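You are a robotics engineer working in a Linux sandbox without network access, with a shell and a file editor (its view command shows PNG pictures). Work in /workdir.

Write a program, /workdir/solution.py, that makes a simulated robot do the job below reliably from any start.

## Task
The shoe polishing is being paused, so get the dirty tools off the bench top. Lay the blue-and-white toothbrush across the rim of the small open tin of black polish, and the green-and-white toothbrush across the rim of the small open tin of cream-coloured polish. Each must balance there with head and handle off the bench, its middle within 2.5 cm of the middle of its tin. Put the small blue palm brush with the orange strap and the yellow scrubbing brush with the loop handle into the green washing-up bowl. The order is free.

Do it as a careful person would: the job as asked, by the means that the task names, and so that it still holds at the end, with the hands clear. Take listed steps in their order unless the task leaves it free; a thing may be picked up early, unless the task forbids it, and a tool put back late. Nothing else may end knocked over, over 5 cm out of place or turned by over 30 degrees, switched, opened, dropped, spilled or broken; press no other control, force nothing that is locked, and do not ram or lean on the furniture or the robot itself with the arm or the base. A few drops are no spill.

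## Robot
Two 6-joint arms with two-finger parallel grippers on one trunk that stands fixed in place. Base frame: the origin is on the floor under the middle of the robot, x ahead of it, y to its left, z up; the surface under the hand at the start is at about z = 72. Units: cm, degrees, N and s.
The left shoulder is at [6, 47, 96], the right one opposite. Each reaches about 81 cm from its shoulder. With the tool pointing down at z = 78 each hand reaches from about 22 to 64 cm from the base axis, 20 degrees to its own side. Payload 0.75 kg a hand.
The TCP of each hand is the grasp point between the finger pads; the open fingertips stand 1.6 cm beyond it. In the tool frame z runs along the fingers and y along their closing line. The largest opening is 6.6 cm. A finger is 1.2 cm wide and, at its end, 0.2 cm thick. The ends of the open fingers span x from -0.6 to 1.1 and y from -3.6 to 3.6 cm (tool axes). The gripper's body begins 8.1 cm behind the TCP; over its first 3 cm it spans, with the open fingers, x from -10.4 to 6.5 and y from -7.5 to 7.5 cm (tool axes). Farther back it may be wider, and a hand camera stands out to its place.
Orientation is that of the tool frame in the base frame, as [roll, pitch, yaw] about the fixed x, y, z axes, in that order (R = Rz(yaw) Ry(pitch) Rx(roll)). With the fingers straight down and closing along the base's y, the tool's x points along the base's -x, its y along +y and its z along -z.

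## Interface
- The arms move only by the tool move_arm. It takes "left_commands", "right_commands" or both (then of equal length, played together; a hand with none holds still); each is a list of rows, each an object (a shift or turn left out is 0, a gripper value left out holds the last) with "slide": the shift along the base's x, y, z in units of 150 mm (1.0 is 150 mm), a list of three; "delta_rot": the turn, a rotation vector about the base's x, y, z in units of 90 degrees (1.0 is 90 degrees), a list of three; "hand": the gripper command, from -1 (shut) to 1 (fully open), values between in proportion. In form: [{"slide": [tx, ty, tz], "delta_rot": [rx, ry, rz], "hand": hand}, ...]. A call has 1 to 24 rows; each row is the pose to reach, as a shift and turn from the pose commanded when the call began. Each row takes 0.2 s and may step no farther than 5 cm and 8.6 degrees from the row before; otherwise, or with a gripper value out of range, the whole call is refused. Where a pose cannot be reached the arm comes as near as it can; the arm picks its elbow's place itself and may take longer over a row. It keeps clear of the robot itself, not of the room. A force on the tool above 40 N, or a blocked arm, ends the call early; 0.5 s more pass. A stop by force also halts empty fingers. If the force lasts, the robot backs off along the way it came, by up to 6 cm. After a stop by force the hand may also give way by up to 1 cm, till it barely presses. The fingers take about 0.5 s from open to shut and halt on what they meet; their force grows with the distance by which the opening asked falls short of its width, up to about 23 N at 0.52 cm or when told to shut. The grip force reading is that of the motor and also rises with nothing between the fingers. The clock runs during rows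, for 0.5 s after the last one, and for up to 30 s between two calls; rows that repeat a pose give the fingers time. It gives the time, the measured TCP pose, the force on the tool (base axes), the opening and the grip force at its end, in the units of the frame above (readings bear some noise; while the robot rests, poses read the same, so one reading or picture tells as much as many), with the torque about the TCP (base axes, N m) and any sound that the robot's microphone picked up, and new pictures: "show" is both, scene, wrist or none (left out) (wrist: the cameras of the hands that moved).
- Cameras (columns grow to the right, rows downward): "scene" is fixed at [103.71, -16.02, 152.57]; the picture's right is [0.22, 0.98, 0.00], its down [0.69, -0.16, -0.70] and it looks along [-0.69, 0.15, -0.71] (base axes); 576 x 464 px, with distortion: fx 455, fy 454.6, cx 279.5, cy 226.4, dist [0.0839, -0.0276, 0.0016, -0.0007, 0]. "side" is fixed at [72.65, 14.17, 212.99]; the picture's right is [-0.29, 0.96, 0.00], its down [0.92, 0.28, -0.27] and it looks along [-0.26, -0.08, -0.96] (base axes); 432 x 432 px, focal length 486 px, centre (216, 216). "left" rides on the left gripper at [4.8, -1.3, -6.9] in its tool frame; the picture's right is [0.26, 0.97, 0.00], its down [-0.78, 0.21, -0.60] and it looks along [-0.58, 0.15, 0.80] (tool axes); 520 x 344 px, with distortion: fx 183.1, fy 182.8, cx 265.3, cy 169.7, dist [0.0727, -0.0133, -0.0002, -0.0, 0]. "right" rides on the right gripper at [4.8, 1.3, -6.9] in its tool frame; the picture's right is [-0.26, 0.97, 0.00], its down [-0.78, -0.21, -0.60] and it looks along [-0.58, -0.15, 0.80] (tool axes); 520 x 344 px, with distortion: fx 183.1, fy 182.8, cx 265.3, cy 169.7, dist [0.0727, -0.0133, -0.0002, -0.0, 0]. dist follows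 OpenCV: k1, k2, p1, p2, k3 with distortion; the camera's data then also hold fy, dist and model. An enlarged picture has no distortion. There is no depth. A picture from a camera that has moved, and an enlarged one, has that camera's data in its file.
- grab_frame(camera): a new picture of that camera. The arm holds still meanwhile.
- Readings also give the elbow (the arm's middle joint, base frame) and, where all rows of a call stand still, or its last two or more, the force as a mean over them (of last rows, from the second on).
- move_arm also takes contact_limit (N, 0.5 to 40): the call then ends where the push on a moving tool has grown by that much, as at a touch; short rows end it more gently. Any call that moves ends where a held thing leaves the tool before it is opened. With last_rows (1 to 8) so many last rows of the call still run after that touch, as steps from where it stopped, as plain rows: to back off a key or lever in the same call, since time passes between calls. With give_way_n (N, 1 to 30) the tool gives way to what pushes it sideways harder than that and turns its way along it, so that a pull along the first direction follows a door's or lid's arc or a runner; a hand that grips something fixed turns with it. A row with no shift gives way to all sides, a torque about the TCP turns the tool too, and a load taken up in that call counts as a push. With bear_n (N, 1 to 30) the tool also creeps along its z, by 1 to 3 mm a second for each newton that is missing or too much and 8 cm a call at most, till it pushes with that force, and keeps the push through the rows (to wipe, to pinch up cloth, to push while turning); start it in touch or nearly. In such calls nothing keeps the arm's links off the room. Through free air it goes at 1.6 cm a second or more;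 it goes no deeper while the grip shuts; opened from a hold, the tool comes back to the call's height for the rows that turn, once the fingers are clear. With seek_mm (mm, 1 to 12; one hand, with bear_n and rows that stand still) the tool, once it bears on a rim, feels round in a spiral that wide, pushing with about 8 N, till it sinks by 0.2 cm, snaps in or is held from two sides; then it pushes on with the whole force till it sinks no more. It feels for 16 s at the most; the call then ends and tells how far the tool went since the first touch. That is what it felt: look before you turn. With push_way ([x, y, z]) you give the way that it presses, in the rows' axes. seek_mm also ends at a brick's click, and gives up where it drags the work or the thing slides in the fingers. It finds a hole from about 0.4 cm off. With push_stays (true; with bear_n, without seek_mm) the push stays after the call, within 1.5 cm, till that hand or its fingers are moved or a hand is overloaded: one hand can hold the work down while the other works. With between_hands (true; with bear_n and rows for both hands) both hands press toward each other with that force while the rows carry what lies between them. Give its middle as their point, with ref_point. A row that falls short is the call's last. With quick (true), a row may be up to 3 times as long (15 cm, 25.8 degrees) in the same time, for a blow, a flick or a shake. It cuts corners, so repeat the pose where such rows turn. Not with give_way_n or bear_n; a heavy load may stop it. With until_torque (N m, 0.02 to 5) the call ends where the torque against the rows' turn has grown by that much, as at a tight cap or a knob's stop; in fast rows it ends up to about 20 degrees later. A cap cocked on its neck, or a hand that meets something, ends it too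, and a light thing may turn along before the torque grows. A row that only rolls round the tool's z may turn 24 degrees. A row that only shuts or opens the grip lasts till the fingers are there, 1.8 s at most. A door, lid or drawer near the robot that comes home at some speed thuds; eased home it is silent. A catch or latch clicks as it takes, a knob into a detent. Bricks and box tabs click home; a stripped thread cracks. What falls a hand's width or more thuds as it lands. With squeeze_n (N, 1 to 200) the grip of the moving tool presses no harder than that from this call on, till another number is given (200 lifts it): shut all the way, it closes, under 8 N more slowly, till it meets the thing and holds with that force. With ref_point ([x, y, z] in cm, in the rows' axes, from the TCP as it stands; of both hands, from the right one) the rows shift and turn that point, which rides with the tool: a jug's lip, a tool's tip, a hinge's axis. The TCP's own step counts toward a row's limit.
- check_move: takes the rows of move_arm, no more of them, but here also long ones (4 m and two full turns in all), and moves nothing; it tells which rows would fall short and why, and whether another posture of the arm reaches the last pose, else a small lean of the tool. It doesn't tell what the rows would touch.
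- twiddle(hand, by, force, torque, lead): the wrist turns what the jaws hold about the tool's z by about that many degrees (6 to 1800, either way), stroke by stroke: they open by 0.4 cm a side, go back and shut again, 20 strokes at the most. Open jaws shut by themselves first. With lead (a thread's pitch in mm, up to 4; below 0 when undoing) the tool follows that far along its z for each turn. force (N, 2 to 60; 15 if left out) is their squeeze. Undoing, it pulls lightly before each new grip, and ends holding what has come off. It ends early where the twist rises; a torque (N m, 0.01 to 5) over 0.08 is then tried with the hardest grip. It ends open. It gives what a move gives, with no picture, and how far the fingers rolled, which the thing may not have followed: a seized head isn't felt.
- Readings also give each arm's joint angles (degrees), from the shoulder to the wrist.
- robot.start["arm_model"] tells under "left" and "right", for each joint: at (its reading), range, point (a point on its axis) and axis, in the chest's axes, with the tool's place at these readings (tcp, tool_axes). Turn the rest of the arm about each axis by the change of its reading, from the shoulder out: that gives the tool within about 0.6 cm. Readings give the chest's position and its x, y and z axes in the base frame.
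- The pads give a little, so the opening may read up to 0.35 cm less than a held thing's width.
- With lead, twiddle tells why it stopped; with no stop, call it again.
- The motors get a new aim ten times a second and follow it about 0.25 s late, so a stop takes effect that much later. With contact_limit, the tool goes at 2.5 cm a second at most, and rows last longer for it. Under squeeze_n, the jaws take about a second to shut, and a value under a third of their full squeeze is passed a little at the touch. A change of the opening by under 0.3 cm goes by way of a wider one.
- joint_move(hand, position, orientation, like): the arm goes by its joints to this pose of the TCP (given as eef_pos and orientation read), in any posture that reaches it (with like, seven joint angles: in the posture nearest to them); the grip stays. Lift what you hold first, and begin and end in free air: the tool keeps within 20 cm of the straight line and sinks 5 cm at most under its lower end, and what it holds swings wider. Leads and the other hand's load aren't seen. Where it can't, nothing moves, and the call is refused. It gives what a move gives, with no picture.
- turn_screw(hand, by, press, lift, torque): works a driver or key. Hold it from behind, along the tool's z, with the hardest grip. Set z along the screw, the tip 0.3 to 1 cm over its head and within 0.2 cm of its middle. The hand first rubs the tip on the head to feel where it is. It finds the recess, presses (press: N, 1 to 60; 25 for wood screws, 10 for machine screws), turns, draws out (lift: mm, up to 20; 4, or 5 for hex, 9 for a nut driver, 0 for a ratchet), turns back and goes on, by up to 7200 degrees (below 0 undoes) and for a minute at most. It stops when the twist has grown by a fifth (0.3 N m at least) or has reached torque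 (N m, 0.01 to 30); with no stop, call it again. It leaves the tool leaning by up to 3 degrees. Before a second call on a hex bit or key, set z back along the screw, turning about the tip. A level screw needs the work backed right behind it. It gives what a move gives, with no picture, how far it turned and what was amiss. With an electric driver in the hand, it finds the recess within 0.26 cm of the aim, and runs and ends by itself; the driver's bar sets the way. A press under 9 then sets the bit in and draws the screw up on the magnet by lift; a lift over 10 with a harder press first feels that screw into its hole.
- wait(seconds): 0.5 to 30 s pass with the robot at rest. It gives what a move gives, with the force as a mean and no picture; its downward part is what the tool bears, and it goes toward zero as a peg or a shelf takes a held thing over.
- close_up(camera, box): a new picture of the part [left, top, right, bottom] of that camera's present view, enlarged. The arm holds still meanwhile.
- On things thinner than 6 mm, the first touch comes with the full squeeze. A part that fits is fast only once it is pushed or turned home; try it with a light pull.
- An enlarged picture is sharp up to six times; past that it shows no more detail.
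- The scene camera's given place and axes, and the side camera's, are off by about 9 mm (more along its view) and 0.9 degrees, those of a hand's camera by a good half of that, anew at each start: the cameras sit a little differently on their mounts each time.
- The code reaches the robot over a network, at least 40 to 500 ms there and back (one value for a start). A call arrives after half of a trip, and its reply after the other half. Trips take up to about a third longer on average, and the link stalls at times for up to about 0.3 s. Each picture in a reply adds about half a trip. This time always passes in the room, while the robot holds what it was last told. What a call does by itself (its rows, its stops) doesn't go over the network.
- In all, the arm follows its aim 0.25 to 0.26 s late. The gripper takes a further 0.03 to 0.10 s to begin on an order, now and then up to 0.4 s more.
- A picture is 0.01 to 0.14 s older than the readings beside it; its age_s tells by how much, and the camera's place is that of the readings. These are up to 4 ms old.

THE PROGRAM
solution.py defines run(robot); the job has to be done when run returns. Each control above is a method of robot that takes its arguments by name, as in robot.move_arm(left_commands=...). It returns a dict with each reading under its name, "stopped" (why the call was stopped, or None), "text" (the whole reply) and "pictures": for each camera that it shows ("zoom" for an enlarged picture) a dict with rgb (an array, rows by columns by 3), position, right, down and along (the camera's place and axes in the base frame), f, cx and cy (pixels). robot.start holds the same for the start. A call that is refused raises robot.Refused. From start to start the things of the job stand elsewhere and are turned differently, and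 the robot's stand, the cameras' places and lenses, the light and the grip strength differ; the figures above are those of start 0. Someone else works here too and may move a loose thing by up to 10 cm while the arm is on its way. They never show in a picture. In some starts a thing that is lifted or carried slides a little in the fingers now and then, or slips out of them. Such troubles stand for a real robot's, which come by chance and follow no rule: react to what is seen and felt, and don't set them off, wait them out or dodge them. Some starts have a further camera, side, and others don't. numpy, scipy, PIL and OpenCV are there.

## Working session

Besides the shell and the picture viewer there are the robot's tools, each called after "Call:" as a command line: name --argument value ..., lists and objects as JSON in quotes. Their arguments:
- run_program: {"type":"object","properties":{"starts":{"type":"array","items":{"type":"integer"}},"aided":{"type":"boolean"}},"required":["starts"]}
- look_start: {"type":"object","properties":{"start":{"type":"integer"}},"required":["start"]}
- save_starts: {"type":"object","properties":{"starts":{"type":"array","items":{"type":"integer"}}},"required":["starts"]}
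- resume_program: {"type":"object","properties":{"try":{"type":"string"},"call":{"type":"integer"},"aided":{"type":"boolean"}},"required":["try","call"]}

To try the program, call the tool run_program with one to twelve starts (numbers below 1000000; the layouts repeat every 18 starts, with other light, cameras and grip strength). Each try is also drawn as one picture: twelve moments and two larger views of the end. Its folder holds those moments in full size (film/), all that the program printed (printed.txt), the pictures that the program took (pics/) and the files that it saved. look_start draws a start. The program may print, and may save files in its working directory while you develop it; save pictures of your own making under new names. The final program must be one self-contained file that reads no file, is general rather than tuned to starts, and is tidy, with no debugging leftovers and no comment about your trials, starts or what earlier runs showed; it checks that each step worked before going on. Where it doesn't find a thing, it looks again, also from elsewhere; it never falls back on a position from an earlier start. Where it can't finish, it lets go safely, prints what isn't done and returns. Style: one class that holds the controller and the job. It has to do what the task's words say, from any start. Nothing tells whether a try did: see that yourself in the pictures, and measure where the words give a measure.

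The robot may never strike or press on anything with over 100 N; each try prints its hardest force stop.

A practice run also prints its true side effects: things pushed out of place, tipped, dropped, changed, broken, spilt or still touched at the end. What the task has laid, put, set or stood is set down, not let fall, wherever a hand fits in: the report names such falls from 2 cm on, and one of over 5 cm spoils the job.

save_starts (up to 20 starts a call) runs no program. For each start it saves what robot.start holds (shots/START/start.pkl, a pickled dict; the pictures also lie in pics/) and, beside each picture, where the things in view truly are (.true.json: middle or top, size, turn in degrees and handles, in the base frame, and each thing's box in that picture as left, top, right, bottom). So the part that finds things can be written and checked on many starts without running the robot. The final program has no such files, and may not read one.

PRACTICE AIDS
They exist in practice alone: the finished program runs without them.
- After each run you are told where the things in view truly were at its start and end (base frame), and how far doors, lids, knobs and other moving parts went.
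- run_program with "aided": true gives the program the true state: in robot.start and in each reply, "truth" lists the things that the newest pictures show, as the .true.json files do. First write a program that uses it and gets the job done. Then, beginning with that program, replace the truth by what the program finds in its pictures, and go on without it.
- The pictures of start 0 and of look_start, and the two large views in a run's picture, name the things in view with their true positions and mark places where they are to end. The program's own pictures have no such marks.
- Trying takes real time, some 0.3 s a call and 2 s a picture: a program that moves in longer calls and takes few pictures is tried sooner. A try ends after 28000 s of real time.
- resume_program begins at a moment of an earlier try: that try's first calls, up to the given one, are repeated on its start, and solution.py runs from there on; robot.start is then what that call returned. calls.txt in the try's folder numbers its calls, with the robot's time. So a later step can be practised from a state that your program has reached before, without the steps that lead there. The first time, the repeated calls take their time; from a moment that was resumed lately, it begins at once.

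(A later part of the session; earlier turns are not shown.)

View /workdir/dev/a.png

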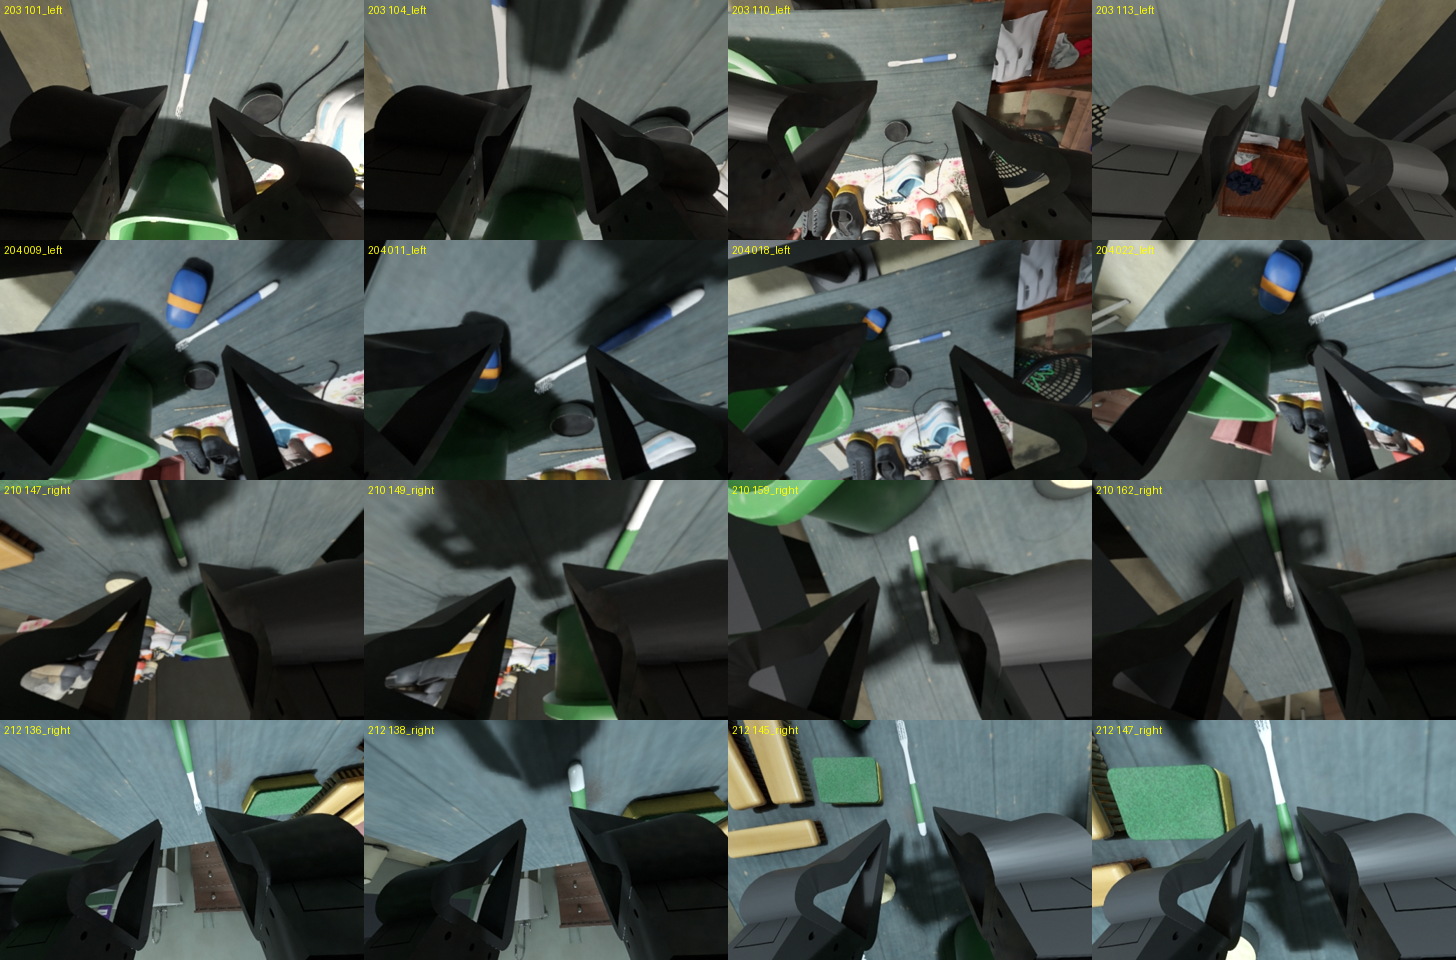

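View /workdir/dev/b.png

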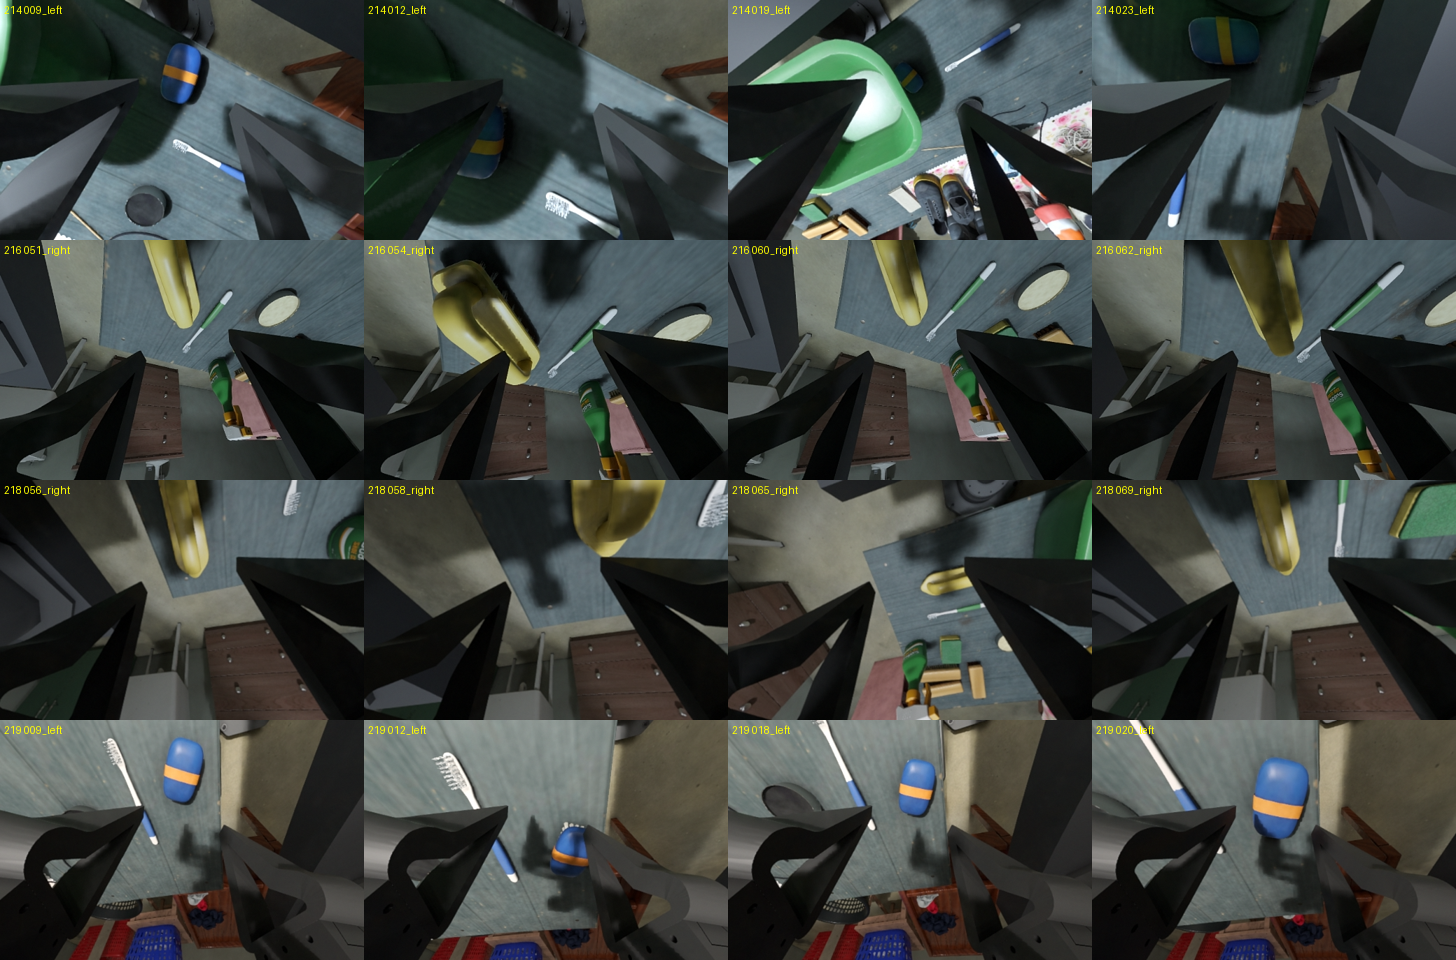

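```bash
cd /workdir && sed -n 80,104p runs/033_start212/dbg.txt | cut -c1-190; echo; sed -n 26,57p runs/033_start218/dbg.txt | cut -c1-190; echo; sed -n 76,100p runs/033_start218/dbg.txt | cut -c1-190; ls runs/033_start218/film; python3 - <<'EOF'
from PIL import Image, ImageDraw
W,H=364,240
ps=['138_right','157_right','160_right','163_right']
im=Image.new('RGB',(4*W,H))
for i,p in enumerate(ps):
    a=Image.open(f'/workdir/runs/032_start216/pics/{p}.png').convert('RGB').resize((W,H)); ImageDraw.Draw(a).text((4,4),p,fill=(255,255,0)); im.paste(a,(i*W,0))
im.save('/workdir/dev/a.png')
EOF
```

```text
      #62 t107.3 r n3 d[0.82 0.57 2.06] ->[42.94, -23.51, 82.87] F[-1.8, -1.5, -12.4] w2.21 
  picked, width 2.21
  spot cost 2.1 [34.9  -1.72 72.5 ] 63
      #63 t110.3 r n11 d[ 0.01  0.   16.  ] ->[43.53, -23.13, 98.7] F[-0.7, -1.6, -11.2] w2.21 
      #64 t114.9 r n20 d[-8.85 21.49  0.18] ->[34.96, -1.73, 100.51] F[-19.2, -29.2, -12.8] w2.21 
      #65 t116.2 r n4 d[-0.24  0.01 -3.03] ->[34.68, -1.55, 95.41] F[18.6, 30.2, 3.7] w2.21 
  #66 load scene at [34.7  -1.77 88.43] w 2.21 err [-0.1   0.93] -2 tilt 3 z [88.1, 97.5]
  #66 seen scene bowl [39.31 -1.52 72.  ] 3 q0.77 v0.80 c1.00  err [-0.32 -0.52] 1 tilt 0 z [72.0, 87.0] [ 0.57 -0.8   0.06 -0.17  0.07 -0.58]
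  spot cost 1.4 [34.89 -1.72 72.5 ] 63
      #67 t118.7 r n5 d[ 0.03 -0.18 -3.5 ] ->[34.52, -1.82, 91.95] F[12.5, 21.7, -1.9] w2.21 
      #68 t120.3 r n5 d[ 0.19  0.09 -3.5 ] ->[34.79, -1.61, 89.76] F[9.5, 14.5, 2.2] w2.21 
      #69 t121.8 r n5 d[-0.08 -0.13 -3.5 ] ->[34.68, -1.68, 87.44] F[-0.4, -1.3, 2.1] w2.21 
      #70 t123.5 r n5 d[ 0.03 -0.06 -3.5 ] ->[34.57, -1.82, 83.86] F[0.4, 0.6, 3.5] w2.21 
      #71 t125.0 r n5 d[ 0.15  0.08 -3.28] ->[34.74, -1.59, 80.91] F[3.6, 6.8, 5.6] w2.21 
      #72 t126.2 r n3 d[-0.02 -0.16 -0.35] ->[34.72, -1.87, 80.33] F[-6.3, -9.2, 3.1] w2.21 
      #73 t127.4 r n3 d[-0.    0.12 -0.35] ->[34.71, -1.89, 79.92] F[-3.9, -5.7, 3.9] w2.21 
      #74 t128.6 r n3 d[ 0.01  0.14 -0.35] ->[34.72, -1.85, 79.49] F[-6.0, -9.9, 3.8] w2.21 
      #75 t129.7 r n3 d[-0.    0.1  -0.35] ->[34.9, -1.58, 79.27] F[3.6, 5.8, 6.9] w2.21 
      #76 t130.9 r n3 d[-0.18 -0.17 -0.18] ->[34.89, -1.58, 79.26] F[2.9, 4.6, 6.9] w2.21 
      #77 t132.0 r n3 d[-0.17 -0.17 -0.17] ->[34.8, -1.69, 79.26] F[0.2, -1.1, 5.5] w2.21 
      #78 t133.2 r n3 d[-0.08 -0.06 -0.17] ->[34.77, -1.7, 79.25] F[11.2, 15.7, 8.1] w2.21 
      #79 t134.4 r n3 d[ 0.    0.   -0.16] ->[34.73, -1.7, 79.23] F[3.7, 6.3, 8.5] w2.21 
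  #79 touch None
      #80 t135.5 r n2 d[0 0 0] ->[34.55, -1.84, 78.81] F[2.0, 3.2, 4.2] w4.43 
      #81 t137.1 r n5 d[0. 0. 5.] ->[33.95, -2.77, 80.86] F[-2.0, -2.5, -9.1] w4.43 

  picked, width 4.7
  spot cost 3.0 [37.75 -1.63 72.5 ] 315
      #18 t42.6 l n11 d[ 0.  0. 16.] ->[32.12, 26.64, 93.81] F[-0.1, 0.3, -10.4] w4.70 
      #19 t46.1 l n14 d[  5.78 -28.75   0.26] ->[38.28, -2.11, 94.69] F[-19.1, 28.7, -8.2] w4.70 
      #20 t47.5 l n3 d[-0.38 -0.   -1.93] ->[37.89, -2.21, 92.05] F[9.4, -13.9, 3.3] w4.70 
  #21 load scene at [37.73 -1.7  89.8 ] w 4.7 err [-0.07  0.1 ] -3 tilt 2 z [89.3, 92.5]
  #21 seen scene bowl [37.72 -6.22 72.  ] 91 q0.74 v0.77 c1.00  err [ 0.22 -0.06] 2 tilt 0 z [72.0, 87.0] [ 0.2   0.74  0.83 -0.51 -0.07 -0.16]
  spot cost 3.0 [37.7  -1.66 72.5 ] 315
      #22 t51.4 l n5 d[-0.04  0.07 -3.5 ] ->[37.77, -2.0, 88.34] F[14.2, -18.2, 1.5] w4.70 
      #23 t53.2 l n5 d[ 0.08 -0.14 -3.5 ] ->[37.87, -2.3, 86.13] F[2.0, -1.8, 5.2] w4.70 
      #24 t55.0 l n5 d[-0.02  0.16 -3.5 ] ->[37.71, -2.11, 82.59] F[-4.8, 6.2, 4.1] w4.58 
      #25 t56.8 l n5 d[ 0.14 -0.03 -3.5 ] ->[37.78, -2.22, 79.15] F[3.5, -6.3, 5.0] w4.58 
      #26 t58.5 l n5 d[ 0.07  0.08 -3.29] ->[37.8, -2.06, 75.91] F[4.0, -6.3, 4.6] w4.58 
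      #27 t59.9 l n3 d[ 0.05 -0.08 -0.35] ->[37.72, -1.79, 74.94] F[-15.5, 23.0, 4.4] w4.58 
      #28 t61.2 l n3 d[ 0.13 -0.35 -0.35] ->[37.93, -2.1, 74.65] F[-14.6, 22.3, 5.1] w4.58 
      #29 t62.6 l n3 d[-0.08 -0.04 -0.3 ] ->[38.1, -2.29, 74.69] F[-0.8, 2.4, 3.8] w4.58 
      #30 t64.0 l n3 d[-0.25  0.15 -0.34] ->[38.14, -2.31, 74.56] F[1.1, -1.6, 4.7] w4.59 
      #31 t65.4 l n3 d[-0.29  0.17 -0.21] ->[38.13, -2.31, 74.56] F[9.8, -12.1, 5.5] w4.59 
      #32 t66.7 l n3 d[-0.28  0.17 -0.21] ->[38.04, -2.25, 74.57] F[11.9, -13.7, 4.3] w4.59 
      #33 t68.1 l n3 d[-0.19  0.11 -0.22] ->[37.91, -2.17, 74.58] F[5.2, -4.5, 5.9] w4.59 
      #34 t69.5 l n3 d[-0.06  0.03 -0.23] ->[37.89, -2.16, 74.58] F[16.9, -21.3, 8.2] w4.59 
      #35 t70.8 l n3 d[ 0.    0.   -0.23] ->[37.88, -2.16, 74.58] F[8.8, -8.8, 9.0] w4.59 
      #36 t72.2 l n3 d[0.   0.   0.37] ->[37.87, -2.15, 74.58] F[10.2, -13.0, 7.2] w4.59 
      #37 t73.5 l n3 d[0.   0.   0.72] ->[37.41, -1.86, 74.55] F[6.6, -5.9, 4.0] w4.59 
      #38 t74.9 l n3 d[0.   0.   0.53] ->[37.24, -1.71, 74.53] F[3.3, -3.5, 1.1] w4.59 
      #39 t76.3 l n3 d[0.   0.   0.36] ->[37.18, -1.65, 74.55] F[10.5, -16.9, -2.7] w4.59 
  #39 touch -0.1741574573307929
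      #40 t77.7 l n2 d[0 0 0] ->[36.85, -1.47, 74.58] F[-4.9, 9.4, -0.3] w6.57 
      #41 t79.4 l n5 d[0. 0. 5.] ->[36.48, -0.98, 77.61] F[-2.6, 4.0, -7.6] w6.57 
      #42 t80.8 l n3 d[ 0.37 -0.49  1.97] ->[36.87, -1.53, 79.6] F[2.4, -3.1, -7.3] w6.57 
  #43 seen left palm brush [36.9  -1.49 72.5 ] -43 q0.91 v1.00 c0.99  err [ 0.3  -0.29] 1 tilt 0 z [72.4, 75.3] [ 4.41  0.56 -3.82  0.    0.   -0.03]
== #43 palm brush done t 80.8 cpu 16

      #58 t111.6 r n11 d[ 0.  0. 16.] ->[35.62, -47.19, 98.89] F[2.3, 0.1, -10.3] w2.21 
      #59 t115.8 r n17 d[ 1.34 36.82  0.2 ] ->[37.06, -10.6, 99.78] F[-13.0, -13.8, -6.9] w2.21 
      #60 t117.1 r n3 d[-0.11  0.23 -2.19] ->[37.03, -10.37, 98.0] F[-1.1, -3.2, 2.8] w2.21 
  #61 load scene at [ 37.8  -10.7   90.91] w 2.21 err [-0.4  0.6] 1 tilt 6 z [90.1, 100.1]
  #61 seen scene bowl [36.81 -6.04 72.  ] 93 q0.75 v0.84 c1.00  err [ 0.9  -0.43] 2 tilt 0 z [72.0, 87.0] [ 0.14  0.73  0.86 -0.46 -0.12 -0.11]
  spot cost 1.0 [ 37.57 -10.73  72.5 ] 331
      #62 t120.1 r n5 d[-0.22  0.01 -3.5 ] ->[36.98, -10.26, 94.44] F[2.3, 0.6, 5.1] w2.21 
      #63 t121.9 r n5 d[-0.17 -0.1  -3.5 ] ->[36.86, -10.43, 90.95] F[2.9, 1.0, 5.1] w2.21 
      #64 t123.6 r n5 d[-0.05  0.07 -3.5 ] ->[36.56, -10.24, 87.54] F[1.3, 2.0, 4.3] w2.21 
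      #65 t125.4 r n5 d[ 0.25 -0.12 -3.5 ] ->[36.77, -10.41, 83.95] F[0.9, 2.8, 4.4] w2.21 
      #66 t127.2 r n5 d[ 0.04  0.05 -3.26] ->[36.84, -10.46, 80.69] F[1.6, 0.8, 4.6] w2.21 
      #67 t128.5 r n3 d[-0.03  0.1  -0.35] ->[36.67, -10.53, 80.17] F[-7.4, -8.3, 4.3] w2.21 
      #68 t129.9 r n3 d[ 0.14  0.17 -0.35] ->[36.65, -10.36, 79.92] F[-10.6, -9.8, 6.1] w2.21 
      #69 t131.3 r n3 d[ 0.16 -0.   -0.35] ->[36.67, -10.2, 79.67] F[-11.8, -10.8, 7.0] w2.20 
      #70 t132.7 r n3 d[ 0.14 -0.16 -0.35] ->[36.92, -10.12, 79.42] F[-8.2, -6.1, 7.1] w2.20 
      #71 t134.1 r n3 d[-0.11 -0.24 -0.23] ->[36.9, -10.09, 79.35] F[-8.6, -4.1, 8.1] w2.20 
      #72 t135.4 r n3 d[ 0.    0.   -0.16] ->[36.9, -10.09, 79.34] F[-13.2, -9.8, 8.6] w2.20 
      #73 t136.8 r n3 d[ 0.    0.   -0.15] ->[36.91, -10.09, 79.34] F[-4.2, -1.5, 11.0] w2.20 
      #74 t138.2 r n3 d[0.   0.   0.42] ->[36.9, -10.1, 79.34] F[-4.2, -0.9, 6.6] w2.20 
      #75 t139.6 r n3 d[0.   0.   0.68] ->[36.67, -10.6, 79.38] F[-10.5, -8.5, 0.4] w2.20 
      #76 t140.9 r n3 d[0.   0.   0.32] ->[36.64, -10.7, 79.44] F[-7.6, -7.2, -1.0] w2.20 
      #77 t142.3 r n3 d[0.   0.   0.24] ->[36.63, -10.72, 79.45] F[-7.4, -5.3, -2.0] w2.20 
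  #77 touch -0.24870245488574483
      #78 t143.7 r n2 d[0 0 0] ->[36.69, -10.76, 79.51] F[-7.8, -6.8, -1.3] w4.39 
      #79 t145.4 r n5 d[0. 0. 5.] ->[36.51, -11.0, 83.12] F[0.0, 1.1, -8.8] w4.39 
00_0s.png
01_26s.png
02_48s.png
03_64s.png
04_81s.png
05_100s.png
06_124s.png
07_147s.png
08_175s.png
09_206s.png
10_257s.png
11_283s.png
```

View /workdir/dev/a.png

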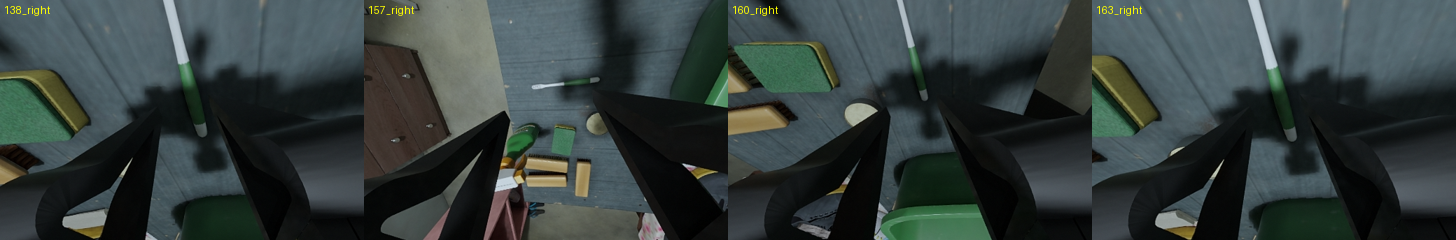

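View /workdir/runs/033_start218/film.png

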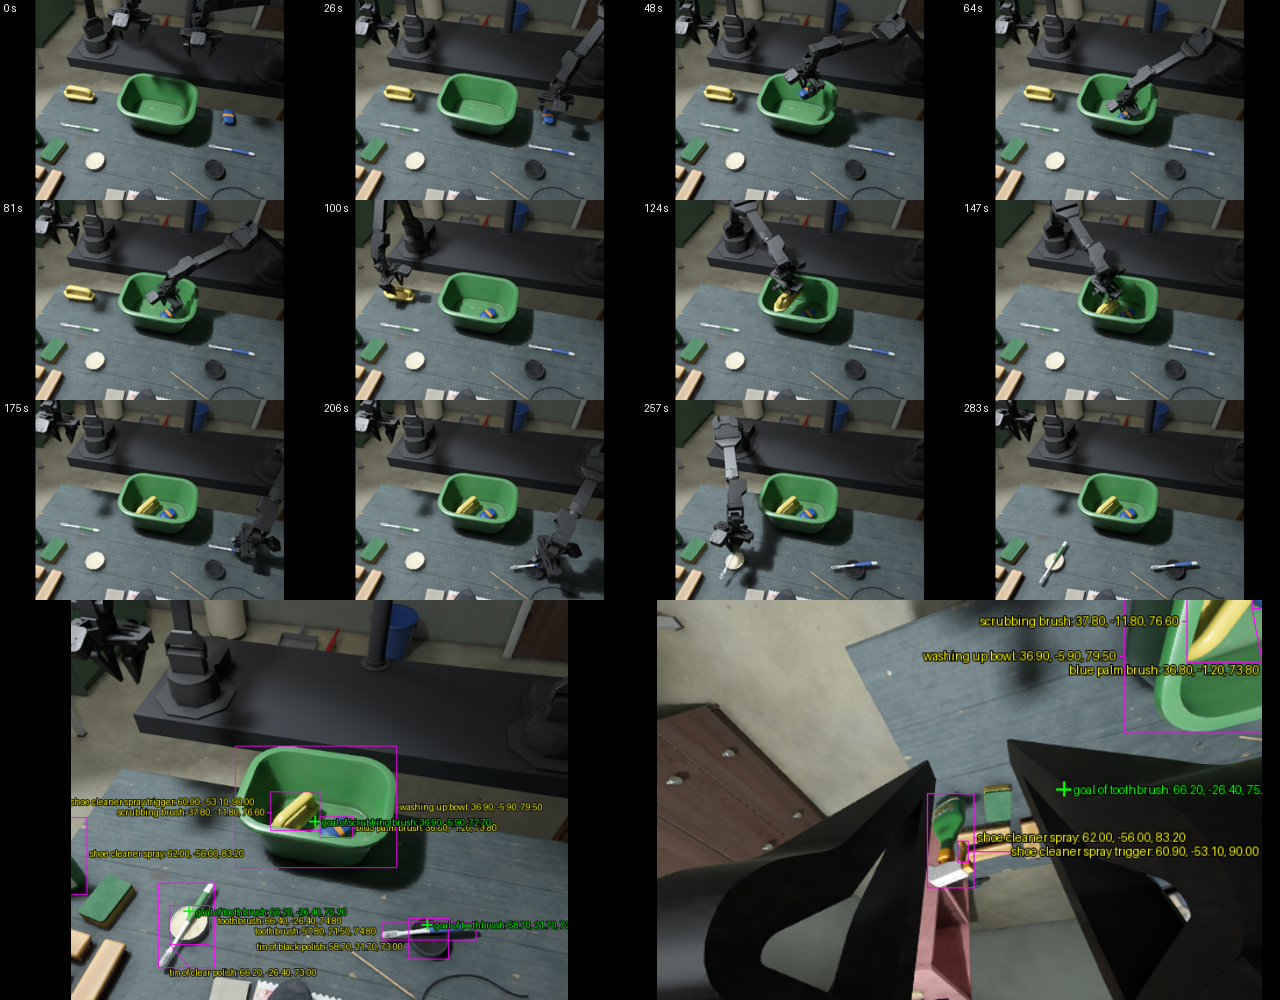

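```bash
cd /workdir && cmp solution.py runs/032_start223/solution.py && cmp solution.py runs/031_start200/solution.py && echo same
```

```text
same
```

Call:
run_program --starts '[224,225,226,227,228,229,230,231,232,233,234,235]' --aided false

```text
start 224: the program ran to its end; ended at 263 s after 142 calls; force stops 0; side effects: none; picture: runs/034_start224/film.png
truly, at the start (base frame, cm): toothbrush middle [36.9, 43.8, 72.8], turned -90.0 degrees; tin of black polish middle [52.6, 36.2, 73.0], turned -59.0 degrees; toothbrush middle [40.7, -37.1, 72.8], turned -90.0 degrees; tin of clear polish middle [49.0, -20.8, 73.0], turned -65.0 degrees; blue palm brush middle [27.9, 35.2, 73.4], turned 151.0 degrees; washing up bowl middle [36.8, 5.5, 79.5], turned -179.0 degrees; scrubbing brush middle [31.6, -36.4, 76.2], turned -91.0 degrees
truly, at the end (base frame, cm): toothbrush middle [51.5, 35.7, 74.8], turned -100.0 degrees; tin of black polish middle [52.5, 36.2, 73.0], turned -58.0 degrees; toothbrush middle [48.5, -21.3, 74.8], turned -81.0 degrees; tin of clear polish middle [48.8, -21.0, 73.0], turned -64.0 degrees; blue palm brush middle [44.5, 5.0, 73.8], turned -1.0 degrees; washing up bowl middle [36.8, 5.5, 79.5], turned -179.0 degrees; scrubbing brush middle [32.3, 4.9, 76.6], turned 45.0 degrees; shoe cleaner spray trigger middle [55.9, -43.1, 90.0], turned to -0.0 degrees (shut 0.0, open 20.0); shoe cleaner spray middle [57.0, -46.0, 83.2], turned -70.0 degrees; sponge middle [60.0, -35.0, 73.6]
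truly, parts that move: shoe cleaner spray trigger turns from 0 (shut) to 20 (open) degrees: -0 at the start, -0 to -0 on the way, -0 at the end

start 225: the program ran to its end; ended at 296 s after 171 calls; force stops 0; side effects: none; picture: runs/034_start225/film.png
truly, at the start (base frame, cm): toothbrush middle [45.1, 39.1, 72.8], turned -90.0 degrees; tin of black polish middle [52.0, 32.4, 73.0], turned 114.0 degrees; toothbrush middle [45.2, -28.7, 72.8], turned -90.0 degrees; tin of clear polish middle [62.4, -22.4, 73.0], turned 163.0 degrees; blue palm brush middle [36.8, 33.3, 73.4], turned 20.0 degrees; washing up bowl middle [38.2, 3.2, 79.5], turned -168.0 degrees; scrubbing brush middle [32.2, -23.1, 76.2], turned 168.0 degrees
truly, at the end (base frame, cm): toothbrush middle [51.4, 31.9, 74.8], turned -100.0 degrees; tin of black polish middle [51.9, 32.4, 73.0], turned 114.0 degrees; toothbrush middle [61.6, -22.8, 74.8], turned -132.0 degrees; tin of clear polish middle [62.1, -22.4, 73.0], turned 163.0 degrees; blue palm brush middle [44.1, 2.1, 73.8], turned 161.0 degrees; washing up bowl middle [38.2, 3.2, 79.5], turned -168.0 degrees; scrubbing brush middle [33.9, 2.2, 76.6], turned -125.0 degrees; shoe cleaner spray trigger middle [56.0, -48.1, 90.0], turned to -0.0 degrees (shut 0.0, open 20.0); shoe cleaner spray middle [57.0, -51.0, 83.2], turned -70.0 degrees; sponge middle [60.0, -40.0, 73.6]
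truly, parts that move: shoe cleaner spray trigger turns from 0 (shut) to 20 (open) degrees: -0 at the start, -0 to -0 on the way, -0 at the end

start 226: the program ran to its end; ended at 278 s after 165 calls; force stops 0; side effects: none; picture: runs/034_start226/film.png
truly, at the start (base frame, cm): toothbrush middle [38.8, 35.0, 72.8], turned -90.0 degrees; tin of black polish middle [52.1, 21.1, 73.0], turned -49.0 degrees; toothbrush middle [50.7, -40.7, 72.8], turned -90.0 degrees; tin of clear polish middle [61.6, -22.5, 73.0], turned 26.0 degrees; blue palm brush middle [29.0, 31.4, 73.4], turned 171.0 degrees; washing up bowl middle [38.4, -0.1, 79.5], turned 178.0 degrees; scrubbing brush middle [44.0, -34.7, 76.2], turned -98.0 degrees
truly, at the end (base frame, cm): toothbrush middle [51.4, 20.8, 74.8], turned -100.0 degrees; tin of black polish middle [52.1, 21.2, 73.0], turned -50.0 degrees; toothbrush middle [62.6, -22.6, 74.8], turned -9.0 degrees; tin of clear polish middle [61.3, -22.7, 73.0], turned 26.0 degrees; blue palm brush middle [39.6, 1.4, 73.8], turned 118.0 degrees; washing up bowl middle [38.4, -0.1, 79.5], turned 178.0 degrees; scrubbing brush middle [32.5, -0.1, 76.6], turned -62.0 degrees; shoe cleaner spray trigger middle [56.0, -53.1, 90.0], turned to -0.0 degrees (shut 0.0, open 20.0); shoe cleaner spray middle [57.0, -56.0, 83.2], turned -70.0 degrees; sponge middle [60.0, -45.0, 73.6]
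truly, parts that move: shoe cleaner spray trigger turns from 0 (shut) to 20 (open) degrees: -0 at the start, -0 to -0 on the way, -0 at the end

start 227: the program ran to its end; ended at 304 s after 158 calls; force stops 0; side effects: none; picture: runs/034_start227/film.png
truly, at the start (base frame, cm): toothbrush middle [44.3, 29.3, 72.8], turned -90.0 degrees; tin of black polish middle [57.4, 34.7, 73.0], turned -51.0 degrees; toothbrush middle [43.4, -39.3, 72.8], turned -90.0 degrees; tin of clear polish middle [57.4, -35.0, 73.0], turned 178.0 degrees; blue palm brush middle [31.0, 31.7, 73.4], turned -50.0 degrees; washing up bowl middle [45.6, -4.1, 79.5], turned 96.0 degrees; scrubbing brush middle [31.4, -47.7, 76.2], turned -96.0 degrees
truly, at the end (base frame, cm): toothbrush middle [57.2, 34.2, 74.8], turned -80.0 degrees; tin of black polish middle [57.1, 34.8, 73.0], turned -50.0 degrees; toothbrush middle [56.7, -35.8, 74.8], turned -100.0 degrees; tin of clear polish middle [57.5, -35.0, 73.0], turned 179.0 degrees; blue palm brush middle [45.6, -3.6, 73.8], turned -26.0 degrees; washing up bowl middle [45.6, -4.1, 79.5], turned 96.0 degrees; scrubbing brush middle [45.5, -10.0, 76.6], turned -23.0 degrees; shoe cleaner spray trigger middle [61.0, -53.1, 90.0], turned to -0.0 degrees (shut 0.0, open 20.0); shoe cleaner spray middle [62.0, -56.0, 83.2], turned -70.0 degrees
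truly, parts that move: shoe cleaner spray trigger turns from 0 (shut) to 20 (open) degrees: -0 at the start, -0 to -0 on the way, -0 at the end

start 228: the program ran to its end; ended at 315 s after 181 calls; force stops 0; side effects: none; picture: runs/034_start228/film.png
truly, at the start (base frame, cm): toothbrush middle [40.7, 38.9, 72.8], turned -90.0 degrees; tin of black polish middle [49.0, 31.2, 73.0], turned -99.0 degrees; toothbrush middle [45.2, -25.1, 72.8], turned -90.0 degrees; tin of clear polish middle [58.4, -14.8, 73.0], turned -6.0 degrees; blue palm brush middle [30.3, 36.8, 73.4], turned 59.0 degrees; washing up bowl middle [36.7, 3.9, 79.5], turned 95.0 degrees; scrubbing brush middle [28.8, -38.2, 76.2], turned 179.0 degrees; bamboo lacing stick middle [57.0, 22.5, 72.2], turned 65.0 degrees; shoe cleaner spray trigger middle [50.9, -43.1, 90.0], turned to -0.0 degrees (shut 0.0, open 20.0)
truly, at the end (base frame, cm): toothbrush middle [48.9, 30.5, 74.8], turned -69.0 degrees; tin of black polish middle [49.0, 31.2, 73.0], turned -99.0 degrees; toothbrush middle [57.9, -15.4, 74.8], turned -111.0 degrees; tin of clear polish middle [58.3, -14.8, 73.0], turned -6.0 degrees; blue palm brush middle [34.9, 7.6, 73.8], turned 35.0 degrees; washing up bowl middle [36.7, 3.9, 79.5], turned 95.0 degrees; scrubbing brush middle [37.0, -1.5, 76.6], turned -130.0 degrees; shoe cleaner spray trigger middle [50.9, -43.1, 90.0], turned to -0.0 degrees (shut 0.0, open 20.0); shoe cleaner spray middle [52.0, -46.0, 83.2], turned -70.0 degrees; sponge middle [55.0, -35.0, 73.6]
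truly, parts that move: shoe cleaner spray trigger turns from 0 (shut) to 20 (open) degrees: -0 at the start, -0 to -0 on the way, -0 at the end

start 229: the program ran to its end; ended at 262 s after 165 calls; force stops 0; side effects: none; picture: runs/034_start229/film.png
truly, at the start (base frame, cm): toothbrush middle [46.6, 43.5, 72.8], turned -90.0 degrees; tin of black polish middle [56.8, 36.9, 73.0], turned -128.0 degrees; toothbrush middle [45.7, -28.7, 72.8], turned -90.0 degrees; tin of clear polish middle [60.9, -22.1, 73.0], turned 171.0 degrees; blue palm brush middle [31.1, 29.6, 73.4], turned 81.0 degrees; washing up bowl middle [43.1, 3.2, 79.5], turned -15.0 degrees; scrubbing brush middle [33.6, -33.8, 76.2], turned 137.0 degrees
truly, at the end (base frame, cm): toothbrush middle [56.5, 36.4, 74.8], turned -100.0 degrees; tin of black polish middle [56.9, 36.9, 73.0], turned -128.0 degrees; toothbrush middle [60.3, -22.4, 74.8], turned -130.0 degrees; tin of clear polish middle [60.9, -22.1, 73.0], turned 171.0 degrees; blue palm brush middle [45.0, 0.7, 73.8], turned 107.0 degrees; washing up bowl middle [43.1, 3.2, 79.5], turned -15.0 degrees; scrubbing brush middle [37.3, 4.0, 76.6], turned 75.0 degrees; shoe cleaner spray trigger middle [60.9, -43.1, 90.0], turned to -0.0 degrees (shut 0.0, open 20.0); shoe cleaner spray middle [62.0, -46.0, 83.2], turned -70.0 degrees
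truly, parts that move: shoe cleaner spray trigger turns from 0 (shut) to 20 (open) degrees: -0 at the start, -0 to -0 on the way, -0 at the end

start 230: the program ran to its end; ended at 276 s after 167 calls; force stops 0; side effects: none; picture: runs/034_start230/film.png
truly, at the start (base frame, cm): toothbrush middle [46.7, 35.2, 72.8], turned -90.0 degrees; tin of black polish middle [54.5, 40.7, 73.0], turned 146.0 degrees; toothbrush middle [51.3, -30.9, 72.8], turned -90.0 degrees; tin of clear polish middle [65.8, -20.4, 73.0], turned -128.0 degrees; blue palm brush middle [34.4, 24.4, 73.4], turned 102.0 degrees; washing up bowl middle [39.7, -1.0, 79.5], turned -178.0 degrees; scrubbing brush middle [38.8, -31.9, 76.2], turned -50.0 degrees
truly, at the end (base frame, cm): toothbrush middle [54.4, 40.2, 74.8], turned -79.0 degrees; tin of black polish middle [54.6, 40.7, 73.0], turned 146.0 degrees; toothbrush middle [66.6, -20.9, 74.8], turned 20.0 degrees; tin of clear polish middle [65.8, -20.3, 73.0], turned -128.0 degrees; blue palm brush middle [33.9, -3.9, 73.8], turned 64.0 degrees; washing up bowl middle [39.5, -1.3, 79.5], turned -178.0 degrees; scrubbing brush middle [44.0, -2.7, 76.6], turned 61.0 degrees; shoe cleaner spray trigger middle [61.0, -48.1, 90.0], turned to -0.0 degrees (shut 0.0, open 20.0); shoe cleaner spray middle [62.0, -51.0, 83.2], turned -70.0 degrees
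truly, parts that move: shoe cleaner spray trigger turns from 0 (shut) to 20 (open) degrees: -0 at the start, -0 to -0 on the way, -0 at the end

start 231: the program ran to its end; ended at 297 s after 176 calls; force stops 0; side effects: none; picture: runs/034_start231/film.png
truly, at the start (base frame, cm): toothbrush middle [46.2, 42.6, 72.8], turned -90.0 degrees; tin of black polish middle [53.9, 34.8, 73.0], turned -11.0 degrees; toothbrush middle [45.4, -43.3, 72.8], turned -90.0 degrees; tin of clear polish middle [57.8, -25.5, 73.0], turned 95.0 degrees; blue palm brush middle [38.1, 37.6, 73.4], turned -153.0 degrees; washing up bowl middle [34.5, 3.2, 79.5], turned 96.0 degrees; scrubbing brush middle [29.9, -32.5, 76.2], turned 129.0 degrees
truly, at the end (base frame, cm): toothbrush middle [53.4, 34.4, 74.8], turned -98.0 degrees; tin of black polish middle [53.9, 34.8, 73.0], turned -11.0 degrees; toothbrush middle [57.6, -26.0, 74.8], turned -11.0 degrees; tin of clear polish middle [57.4, -25.7, 73.0], turned 95.0 degrees; blue palm brush middle [32.9, 7.6, 73.8], turned -142.0 degrees; washing up bowl middle [34.5, 3.2, 79.5], turned 96.0 degrees; scrubbing brush middle [34.5, -1.2, 76.6], turned -130.0 degrees; shoe cleaner spray trigger middle [55.9, -48.1, 90.0], turned to -0.0 degrees (shut 0.0, open 20.0); shoe cleaner spray middle [57.0, -51.0, 83.2], turned -70.0 degrees; sponge middle [60.0, -40.0, 73.6]
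truly, parts that move: shoe cleaner spray trigger turns from 0 (shut) to 20 (open) degrees: -0 at the start, -0 to -0 on the way, -0 at the end

start 232: the program ran to its end; ended at 261 s after 160 calls; force stops 0; side effects: none; picture: runs/034_start232/film.png
truly, at the start (base frame, cm): toothbrush middle [38.2, 37.9, 72.8], turned -90.0 degrees; tin of black polish middle [52.3, 29.6, 73.0], turned 2.0 degrees; toothbrush middle [41.8, -44.4, 72.8], turned -90.0 degrees; tin of clear polish middle [52.8, -29.5, 73.0], turned 129.0 degrees; blue palm brush middle [27.5, 24.6, 73.4], turned 10.0 degrees; washing up bowl middle [35.0, 0.8, 79.5], turned -94.0 degrees; scrubbing brush middle [32.2, -24.0, 76.2], turned -160.0 degrees; shoe cleaner spray trigger middle [56.0, -48.1, 90.0], turned to -0.0 degrees (shut 0.0, open 20.0)
truly, at the end (base frame, cm): toothbrush middle [51.6, 28.9, 74.8], turned -100.0 degrees; tin of black polish middle [52.2, 29.7, 73.0], turned 2.0 degrees; toothbrush middle [52.2, -29.9, 74.8], turned -120.0 degrees; tin of clear polish middle [53.0, -29.5, 73.0], turned 128.0 degrees; blue palm brush middle [31.0, 7.4, 73.8], turned -62.0 degrees; washing up bowl middle [35.0, 0.8, 79.5], turned -94.0 degrees; scrubbing brush middle [34.7, -2.9, 76.6], turned -137.0 degrees; shoe cleaner spray trigger middle [56.0, -48.1, 90.0], turned to -0.0 degrees (shut 0.0, open 20.0); shoe cleaner spray middle [57.0, -51.0, 83.2], turned -70.0 degrees; sponge middle [60.0, -40.0, 73.6]
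truly, parts that move: shoe cleaner spray trigger turns from 0 (shut) to 20 (open) degrees: -0 at the start, -0 to -0 on the way, -0 at the end

start 233: the program ran to its end; ended at 252 s after 154 calls; force stops 0; side effects: none; picture: runs/034_start233/film.png
truly, at the start (base frame, cm): toothbrush middle [36.3, 36.2, 72.8], turned -90.0 degrees; tin of black polish middle [52.7, 44.6, 73.0], turned -166.0 degrees; toothbrush middle [45.5, -35.9, 72.8], turned -90.0 degrees; tin of clear polish middle [60.6, -17.3, 73.0], turned 156.0 degrees; blue palm brush middle [30.4, 27.8, 73.4], turned 103.0 degrees; washing up bowl middle [37.0, 5.8, 79.5], turned 174.0 degrees; scrubbing brush middle [30.7, -32.3, 76.2], turned 46.0 degrees
truly, at the end (base frame, cm): toothbrush middle [52.7, 43.9, 74.8], turned -70.0 degrees; tin of black polish middle [52.8, 44.6, 73.0], turned -167.0 degrees; toothbrush middle [61.3, -17.3, 74.8], turned -9.0 degrees; tin of clear polish middle [60.5, -17.4, 73.0], turned 156.0 degrees; blue palm brush middle [39.5, 6.8, 73.8], turned -52.0 degrees; washing up bowl middle [37.0, 5.8, 79.5], turned 174.0 degrees; scrubbing brush middle [30.6, 6.4, 76.6], turned 70.0 degrees; shoe cleaner spray trigger middle [55.9, -43.1, 90.0], turned to -0.0 degrees (shut 0.0, open 20.0); shoe cleaner spray middle [57.0, -46.0, 83.2], turned -70.0 degrees; sponge middle [60.0, -35.0, 73.6]
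truly, parts that move: shoe cleaner spray trigger turns from 0 (shut) to 20 (open) degrees: -0 at the start, -0 to -0 on the way, -0 at the end

start 234: the program ran to its end; ended at 261 s after 155 calls; force stops 0; side effects: none; picture: runs/034_start234/film.png
truly, at the start (base frame, cm): toothbrush middle [41.6, 25.9, 72.8], turned -90.0 degrees; tin of black polish middle [48.0, 38.3, 73.0], turned 102.0 degrees; toothbrush middle [42.9, -40.1, 72.8], turned -90.0 degrees; tin of clear polish middle [54.3, -29.2, 73.0], turned -44.0 degrees; blue palm brush middle [34.0, 40.1, 73.4], turned -28.0 degrees; washing up bowl middle [38.8, -3.0, 79.5], turned 175.0 degrees; scrubbing brush middle [32.7, -33.6, 76.2], turned -47.0 degrees
truly, at the end (base frame, cm): toothbrush middle [48.2, 38.1, 74.8], turned -70.0 degrees; tin of black polish middle [48.1, 38.3, 73.0], turned 102.0 degrees; toothbrush middle [54.2, -30.0, 74.8], turned -111.0 degrees; tin of clear polish middle [54.0, -29.3, 73.0], turned -43.0 degrees; blue palm brush middle [34.4, 0.2, 73.8], turned -66.0 degrees; washing up bowl middle [38.8, -3.0, 79.5], turned 175.0 degrees; scrubbing brush middle [43.1, -3.8, 76.6], turned 55.0 degrees; shoe cleaner spray trigger middle [55.9, -48.1, 90.0], turned to -0.0 degrees (shut 0.0, open 20.0); shoe cleaner spray middle [57.0, -51.0, 83.2], turned -70.0 degrees; sponge middle [60.0, -40.0, 73.6]
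truly, parts that move: shoe cleaner spray trigger turns from 0 (shut) to 20 (open) degrees: -0 at the start, -0 to -0 on the way, -0 at the end

start 235: the program ran to its end; ended at 249 s after 154 calls; force stops 0; side effects: none; picture: runs/034_start235/film.png
truly, at the start (base frame, cm): toothbrush middle [42.2, 37.9, 72.8], turned -90.0 degrees; tin of black polish middle [50.3, 39.6, 73.0], turned 114.0 degrees; toothbrush middle [37.5, -31.5, 72.8], turned -90.0 degrees; tin of clear polish middle [50.1, -22.8, 73.0], turned 166.0 degrees; blue palm brush middle [30.2, 32.8, 73.4], turned 24.0 degrees; washing up bowl middle [40.0, 0.0, 79.5], turned -90.0 degrees; scrubbing brush middle [29.0, -38.4, 76.2], turned -72.0 degrees; shoe cleaner spray trigger middle [56.0, -48.1, 90.0], turned to -0.0 degrees (shut 0.0, open 20.0)
truly, at the end (base frame, cm): toothbrush middle [49.9, 39.2, 74.8], turned -81.0 degrees; tin of black polish middle [50.2, 39.6, 73.0], turned 114.0 degrees; toothbrush middle [50.4, -23.0, 74.8], turned -92.0 degrees; tin of clear polish middle [50.4, -22.7, 73.0], turned 165.0 degrees; blue palm brush middle [40.9, 6.1, 73.8], turned 34.0 degrees; washing up bowl middle [40.0, 0.0, 79.5], turned -90.0 degrees; scrubbing brush middle [39.9, -4.2, 76.6], turned 45.0 degrees; shoe cleaner spray trigger middle [56.0, -48.1, 90.0], turned to -0.0 degrees (shut 0.0, open 20.0); shoe cleaner spray middle [57.0, -51.0, 83.2], turned -70.0 degrees; sponge middle [60.0, -40.0, 73.6]
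truly, parts that move: shoe cleaner spray trigger turns from 0 (shut) to 20 (open) degrees: -0 at the start, -0 to -0 on the way, -0 at the end
```

```bash
cd /workdir && cat runs/034_start2*/printed.txt; for d in runs/034_start2*; do echo $d $(ls $d/pics | grep png | sed 's/.png//; s/_scene/c/; s/_side/s/; s/_left/L/; s/_right/R/; s/_zoom/z/' | tr '\n' ' '); done; python3 - <<'EOF'
from PIL import Image, ImageDraw
import glob
ds=sorted(glob.glob('/workdir/runs/034_start2*'))
W,H=400,322
im=Image.new('RGB',(4*W,3*H))
for i,d in enumerate(ds):
    a=Image.open(sorted(glob.glob(d+'/film/*.png'))[-1]).convert('RGB').resize((W,H)); ImageDraw.Draw(a).text((4,4),d[-3:],fill=(255,255,0)); im.paste(a,(i%4*W,i//4*H))
im.save('/workdir/dev/a.png')
EOF
```

```text
runs/034_start224 000L 000R 000c 000s 003L 005R 010L 012L 028c 045L 053R 055R 072c 087R 094L 097L 111L 125L 130R 132R 149R 165R 167c 168z 169z 170s 171z 172z
runs/034_start225 000L 000R 000c 000s 003L 005R 011L 013L 021L 024L 044c 046c 064L 072R 074R 089c 105R 111L 113L 130L 146L 151R 153R 173R 194R 197c 198z 199z 200s 201z 202z
runs/034_start226 000L 000R 000c 000s 003L 005R 009L 012L 018L 020L 037c 060L 066R 069R 084c 105R 111L 113L 130L 146L 151R 153R 170R 188R 191c 192z 193z 194s 195z 196z
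runs/034_start227 000L 000R 000c 000s 003L 005R 009L 012L 029c 031c 046L 055R 057R 071c 085R 092L 094L 101L 106L 109L 126L 140L 145R 147R 164R 182R 184c 185z 186z 187s 188z 189z
runs/034_start228 000L 000R 000c 000s 003L 005R 009L 012L 028c 049L 056R 059R 076c 097R 104L 106L 112L 114L 131L 145L 150R 152R 168R 171R 173R 189R 206R 209c 210z 211z 212s 213z 214z
runs/034_start229 000L 000R 000c 000s 003L 005R 009L 012L 028c 051L 060R 062R 079c 102R 109L 111L 130L 145L 150R 152R 170R 187R 191c 192z 193z 194s 195z 196z
runs/034_start230 000L 000R 000c 000s 003L 005R 009L 012L 027c 047L 054R 057R 072c 097R 103L 106L 127L 144L 149R 151R 175R 191R 194c 195z 196z 197s 198z 199z
runs/034_start231 000L 000R 000c 000s 003L 005R 009L 012L 029c 045L 052R 055R 069c 085R 091L 094L 111L 126L 131R 133R 162R 165R 167R 183R 201R 204c 205z 206z 207s 208z 209z
runs/034_start232 000L 000R 000c 000s 003L 005R 009L 012L 020L 023L 038c 057L 063R 066R 083c 104R 110L 112L 128L 143L 148R 150R 165R 182R 184c 185z 186z 187s 188z 189z
runs/034_start233 000L 000R 000c 000s 003L 005R 009L 012L 028c 051L 058R 061R 074c 091R 097L 100L 116L 130L 135R 137R 154R 174R 178c 179z 180z 181s 182z 183z
runs/034_start234 000L 000R 000c 000s 003L 005R 009L 012L 030c 055L 062R 065R 081c 097R 104L 106L 125L 139L 144R 146R 163R 178R 180c 181z 182z 183s 184z 185z
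runs/034_start235 000L 000R 000c 000s 003L 005R 009L 012L 018L 020L 038c 059L 066R 069R 083c 101R 107L 110L 125L 140L 145R 147R 164R 177R 180c 181z 182z 183s 184z 185z
```

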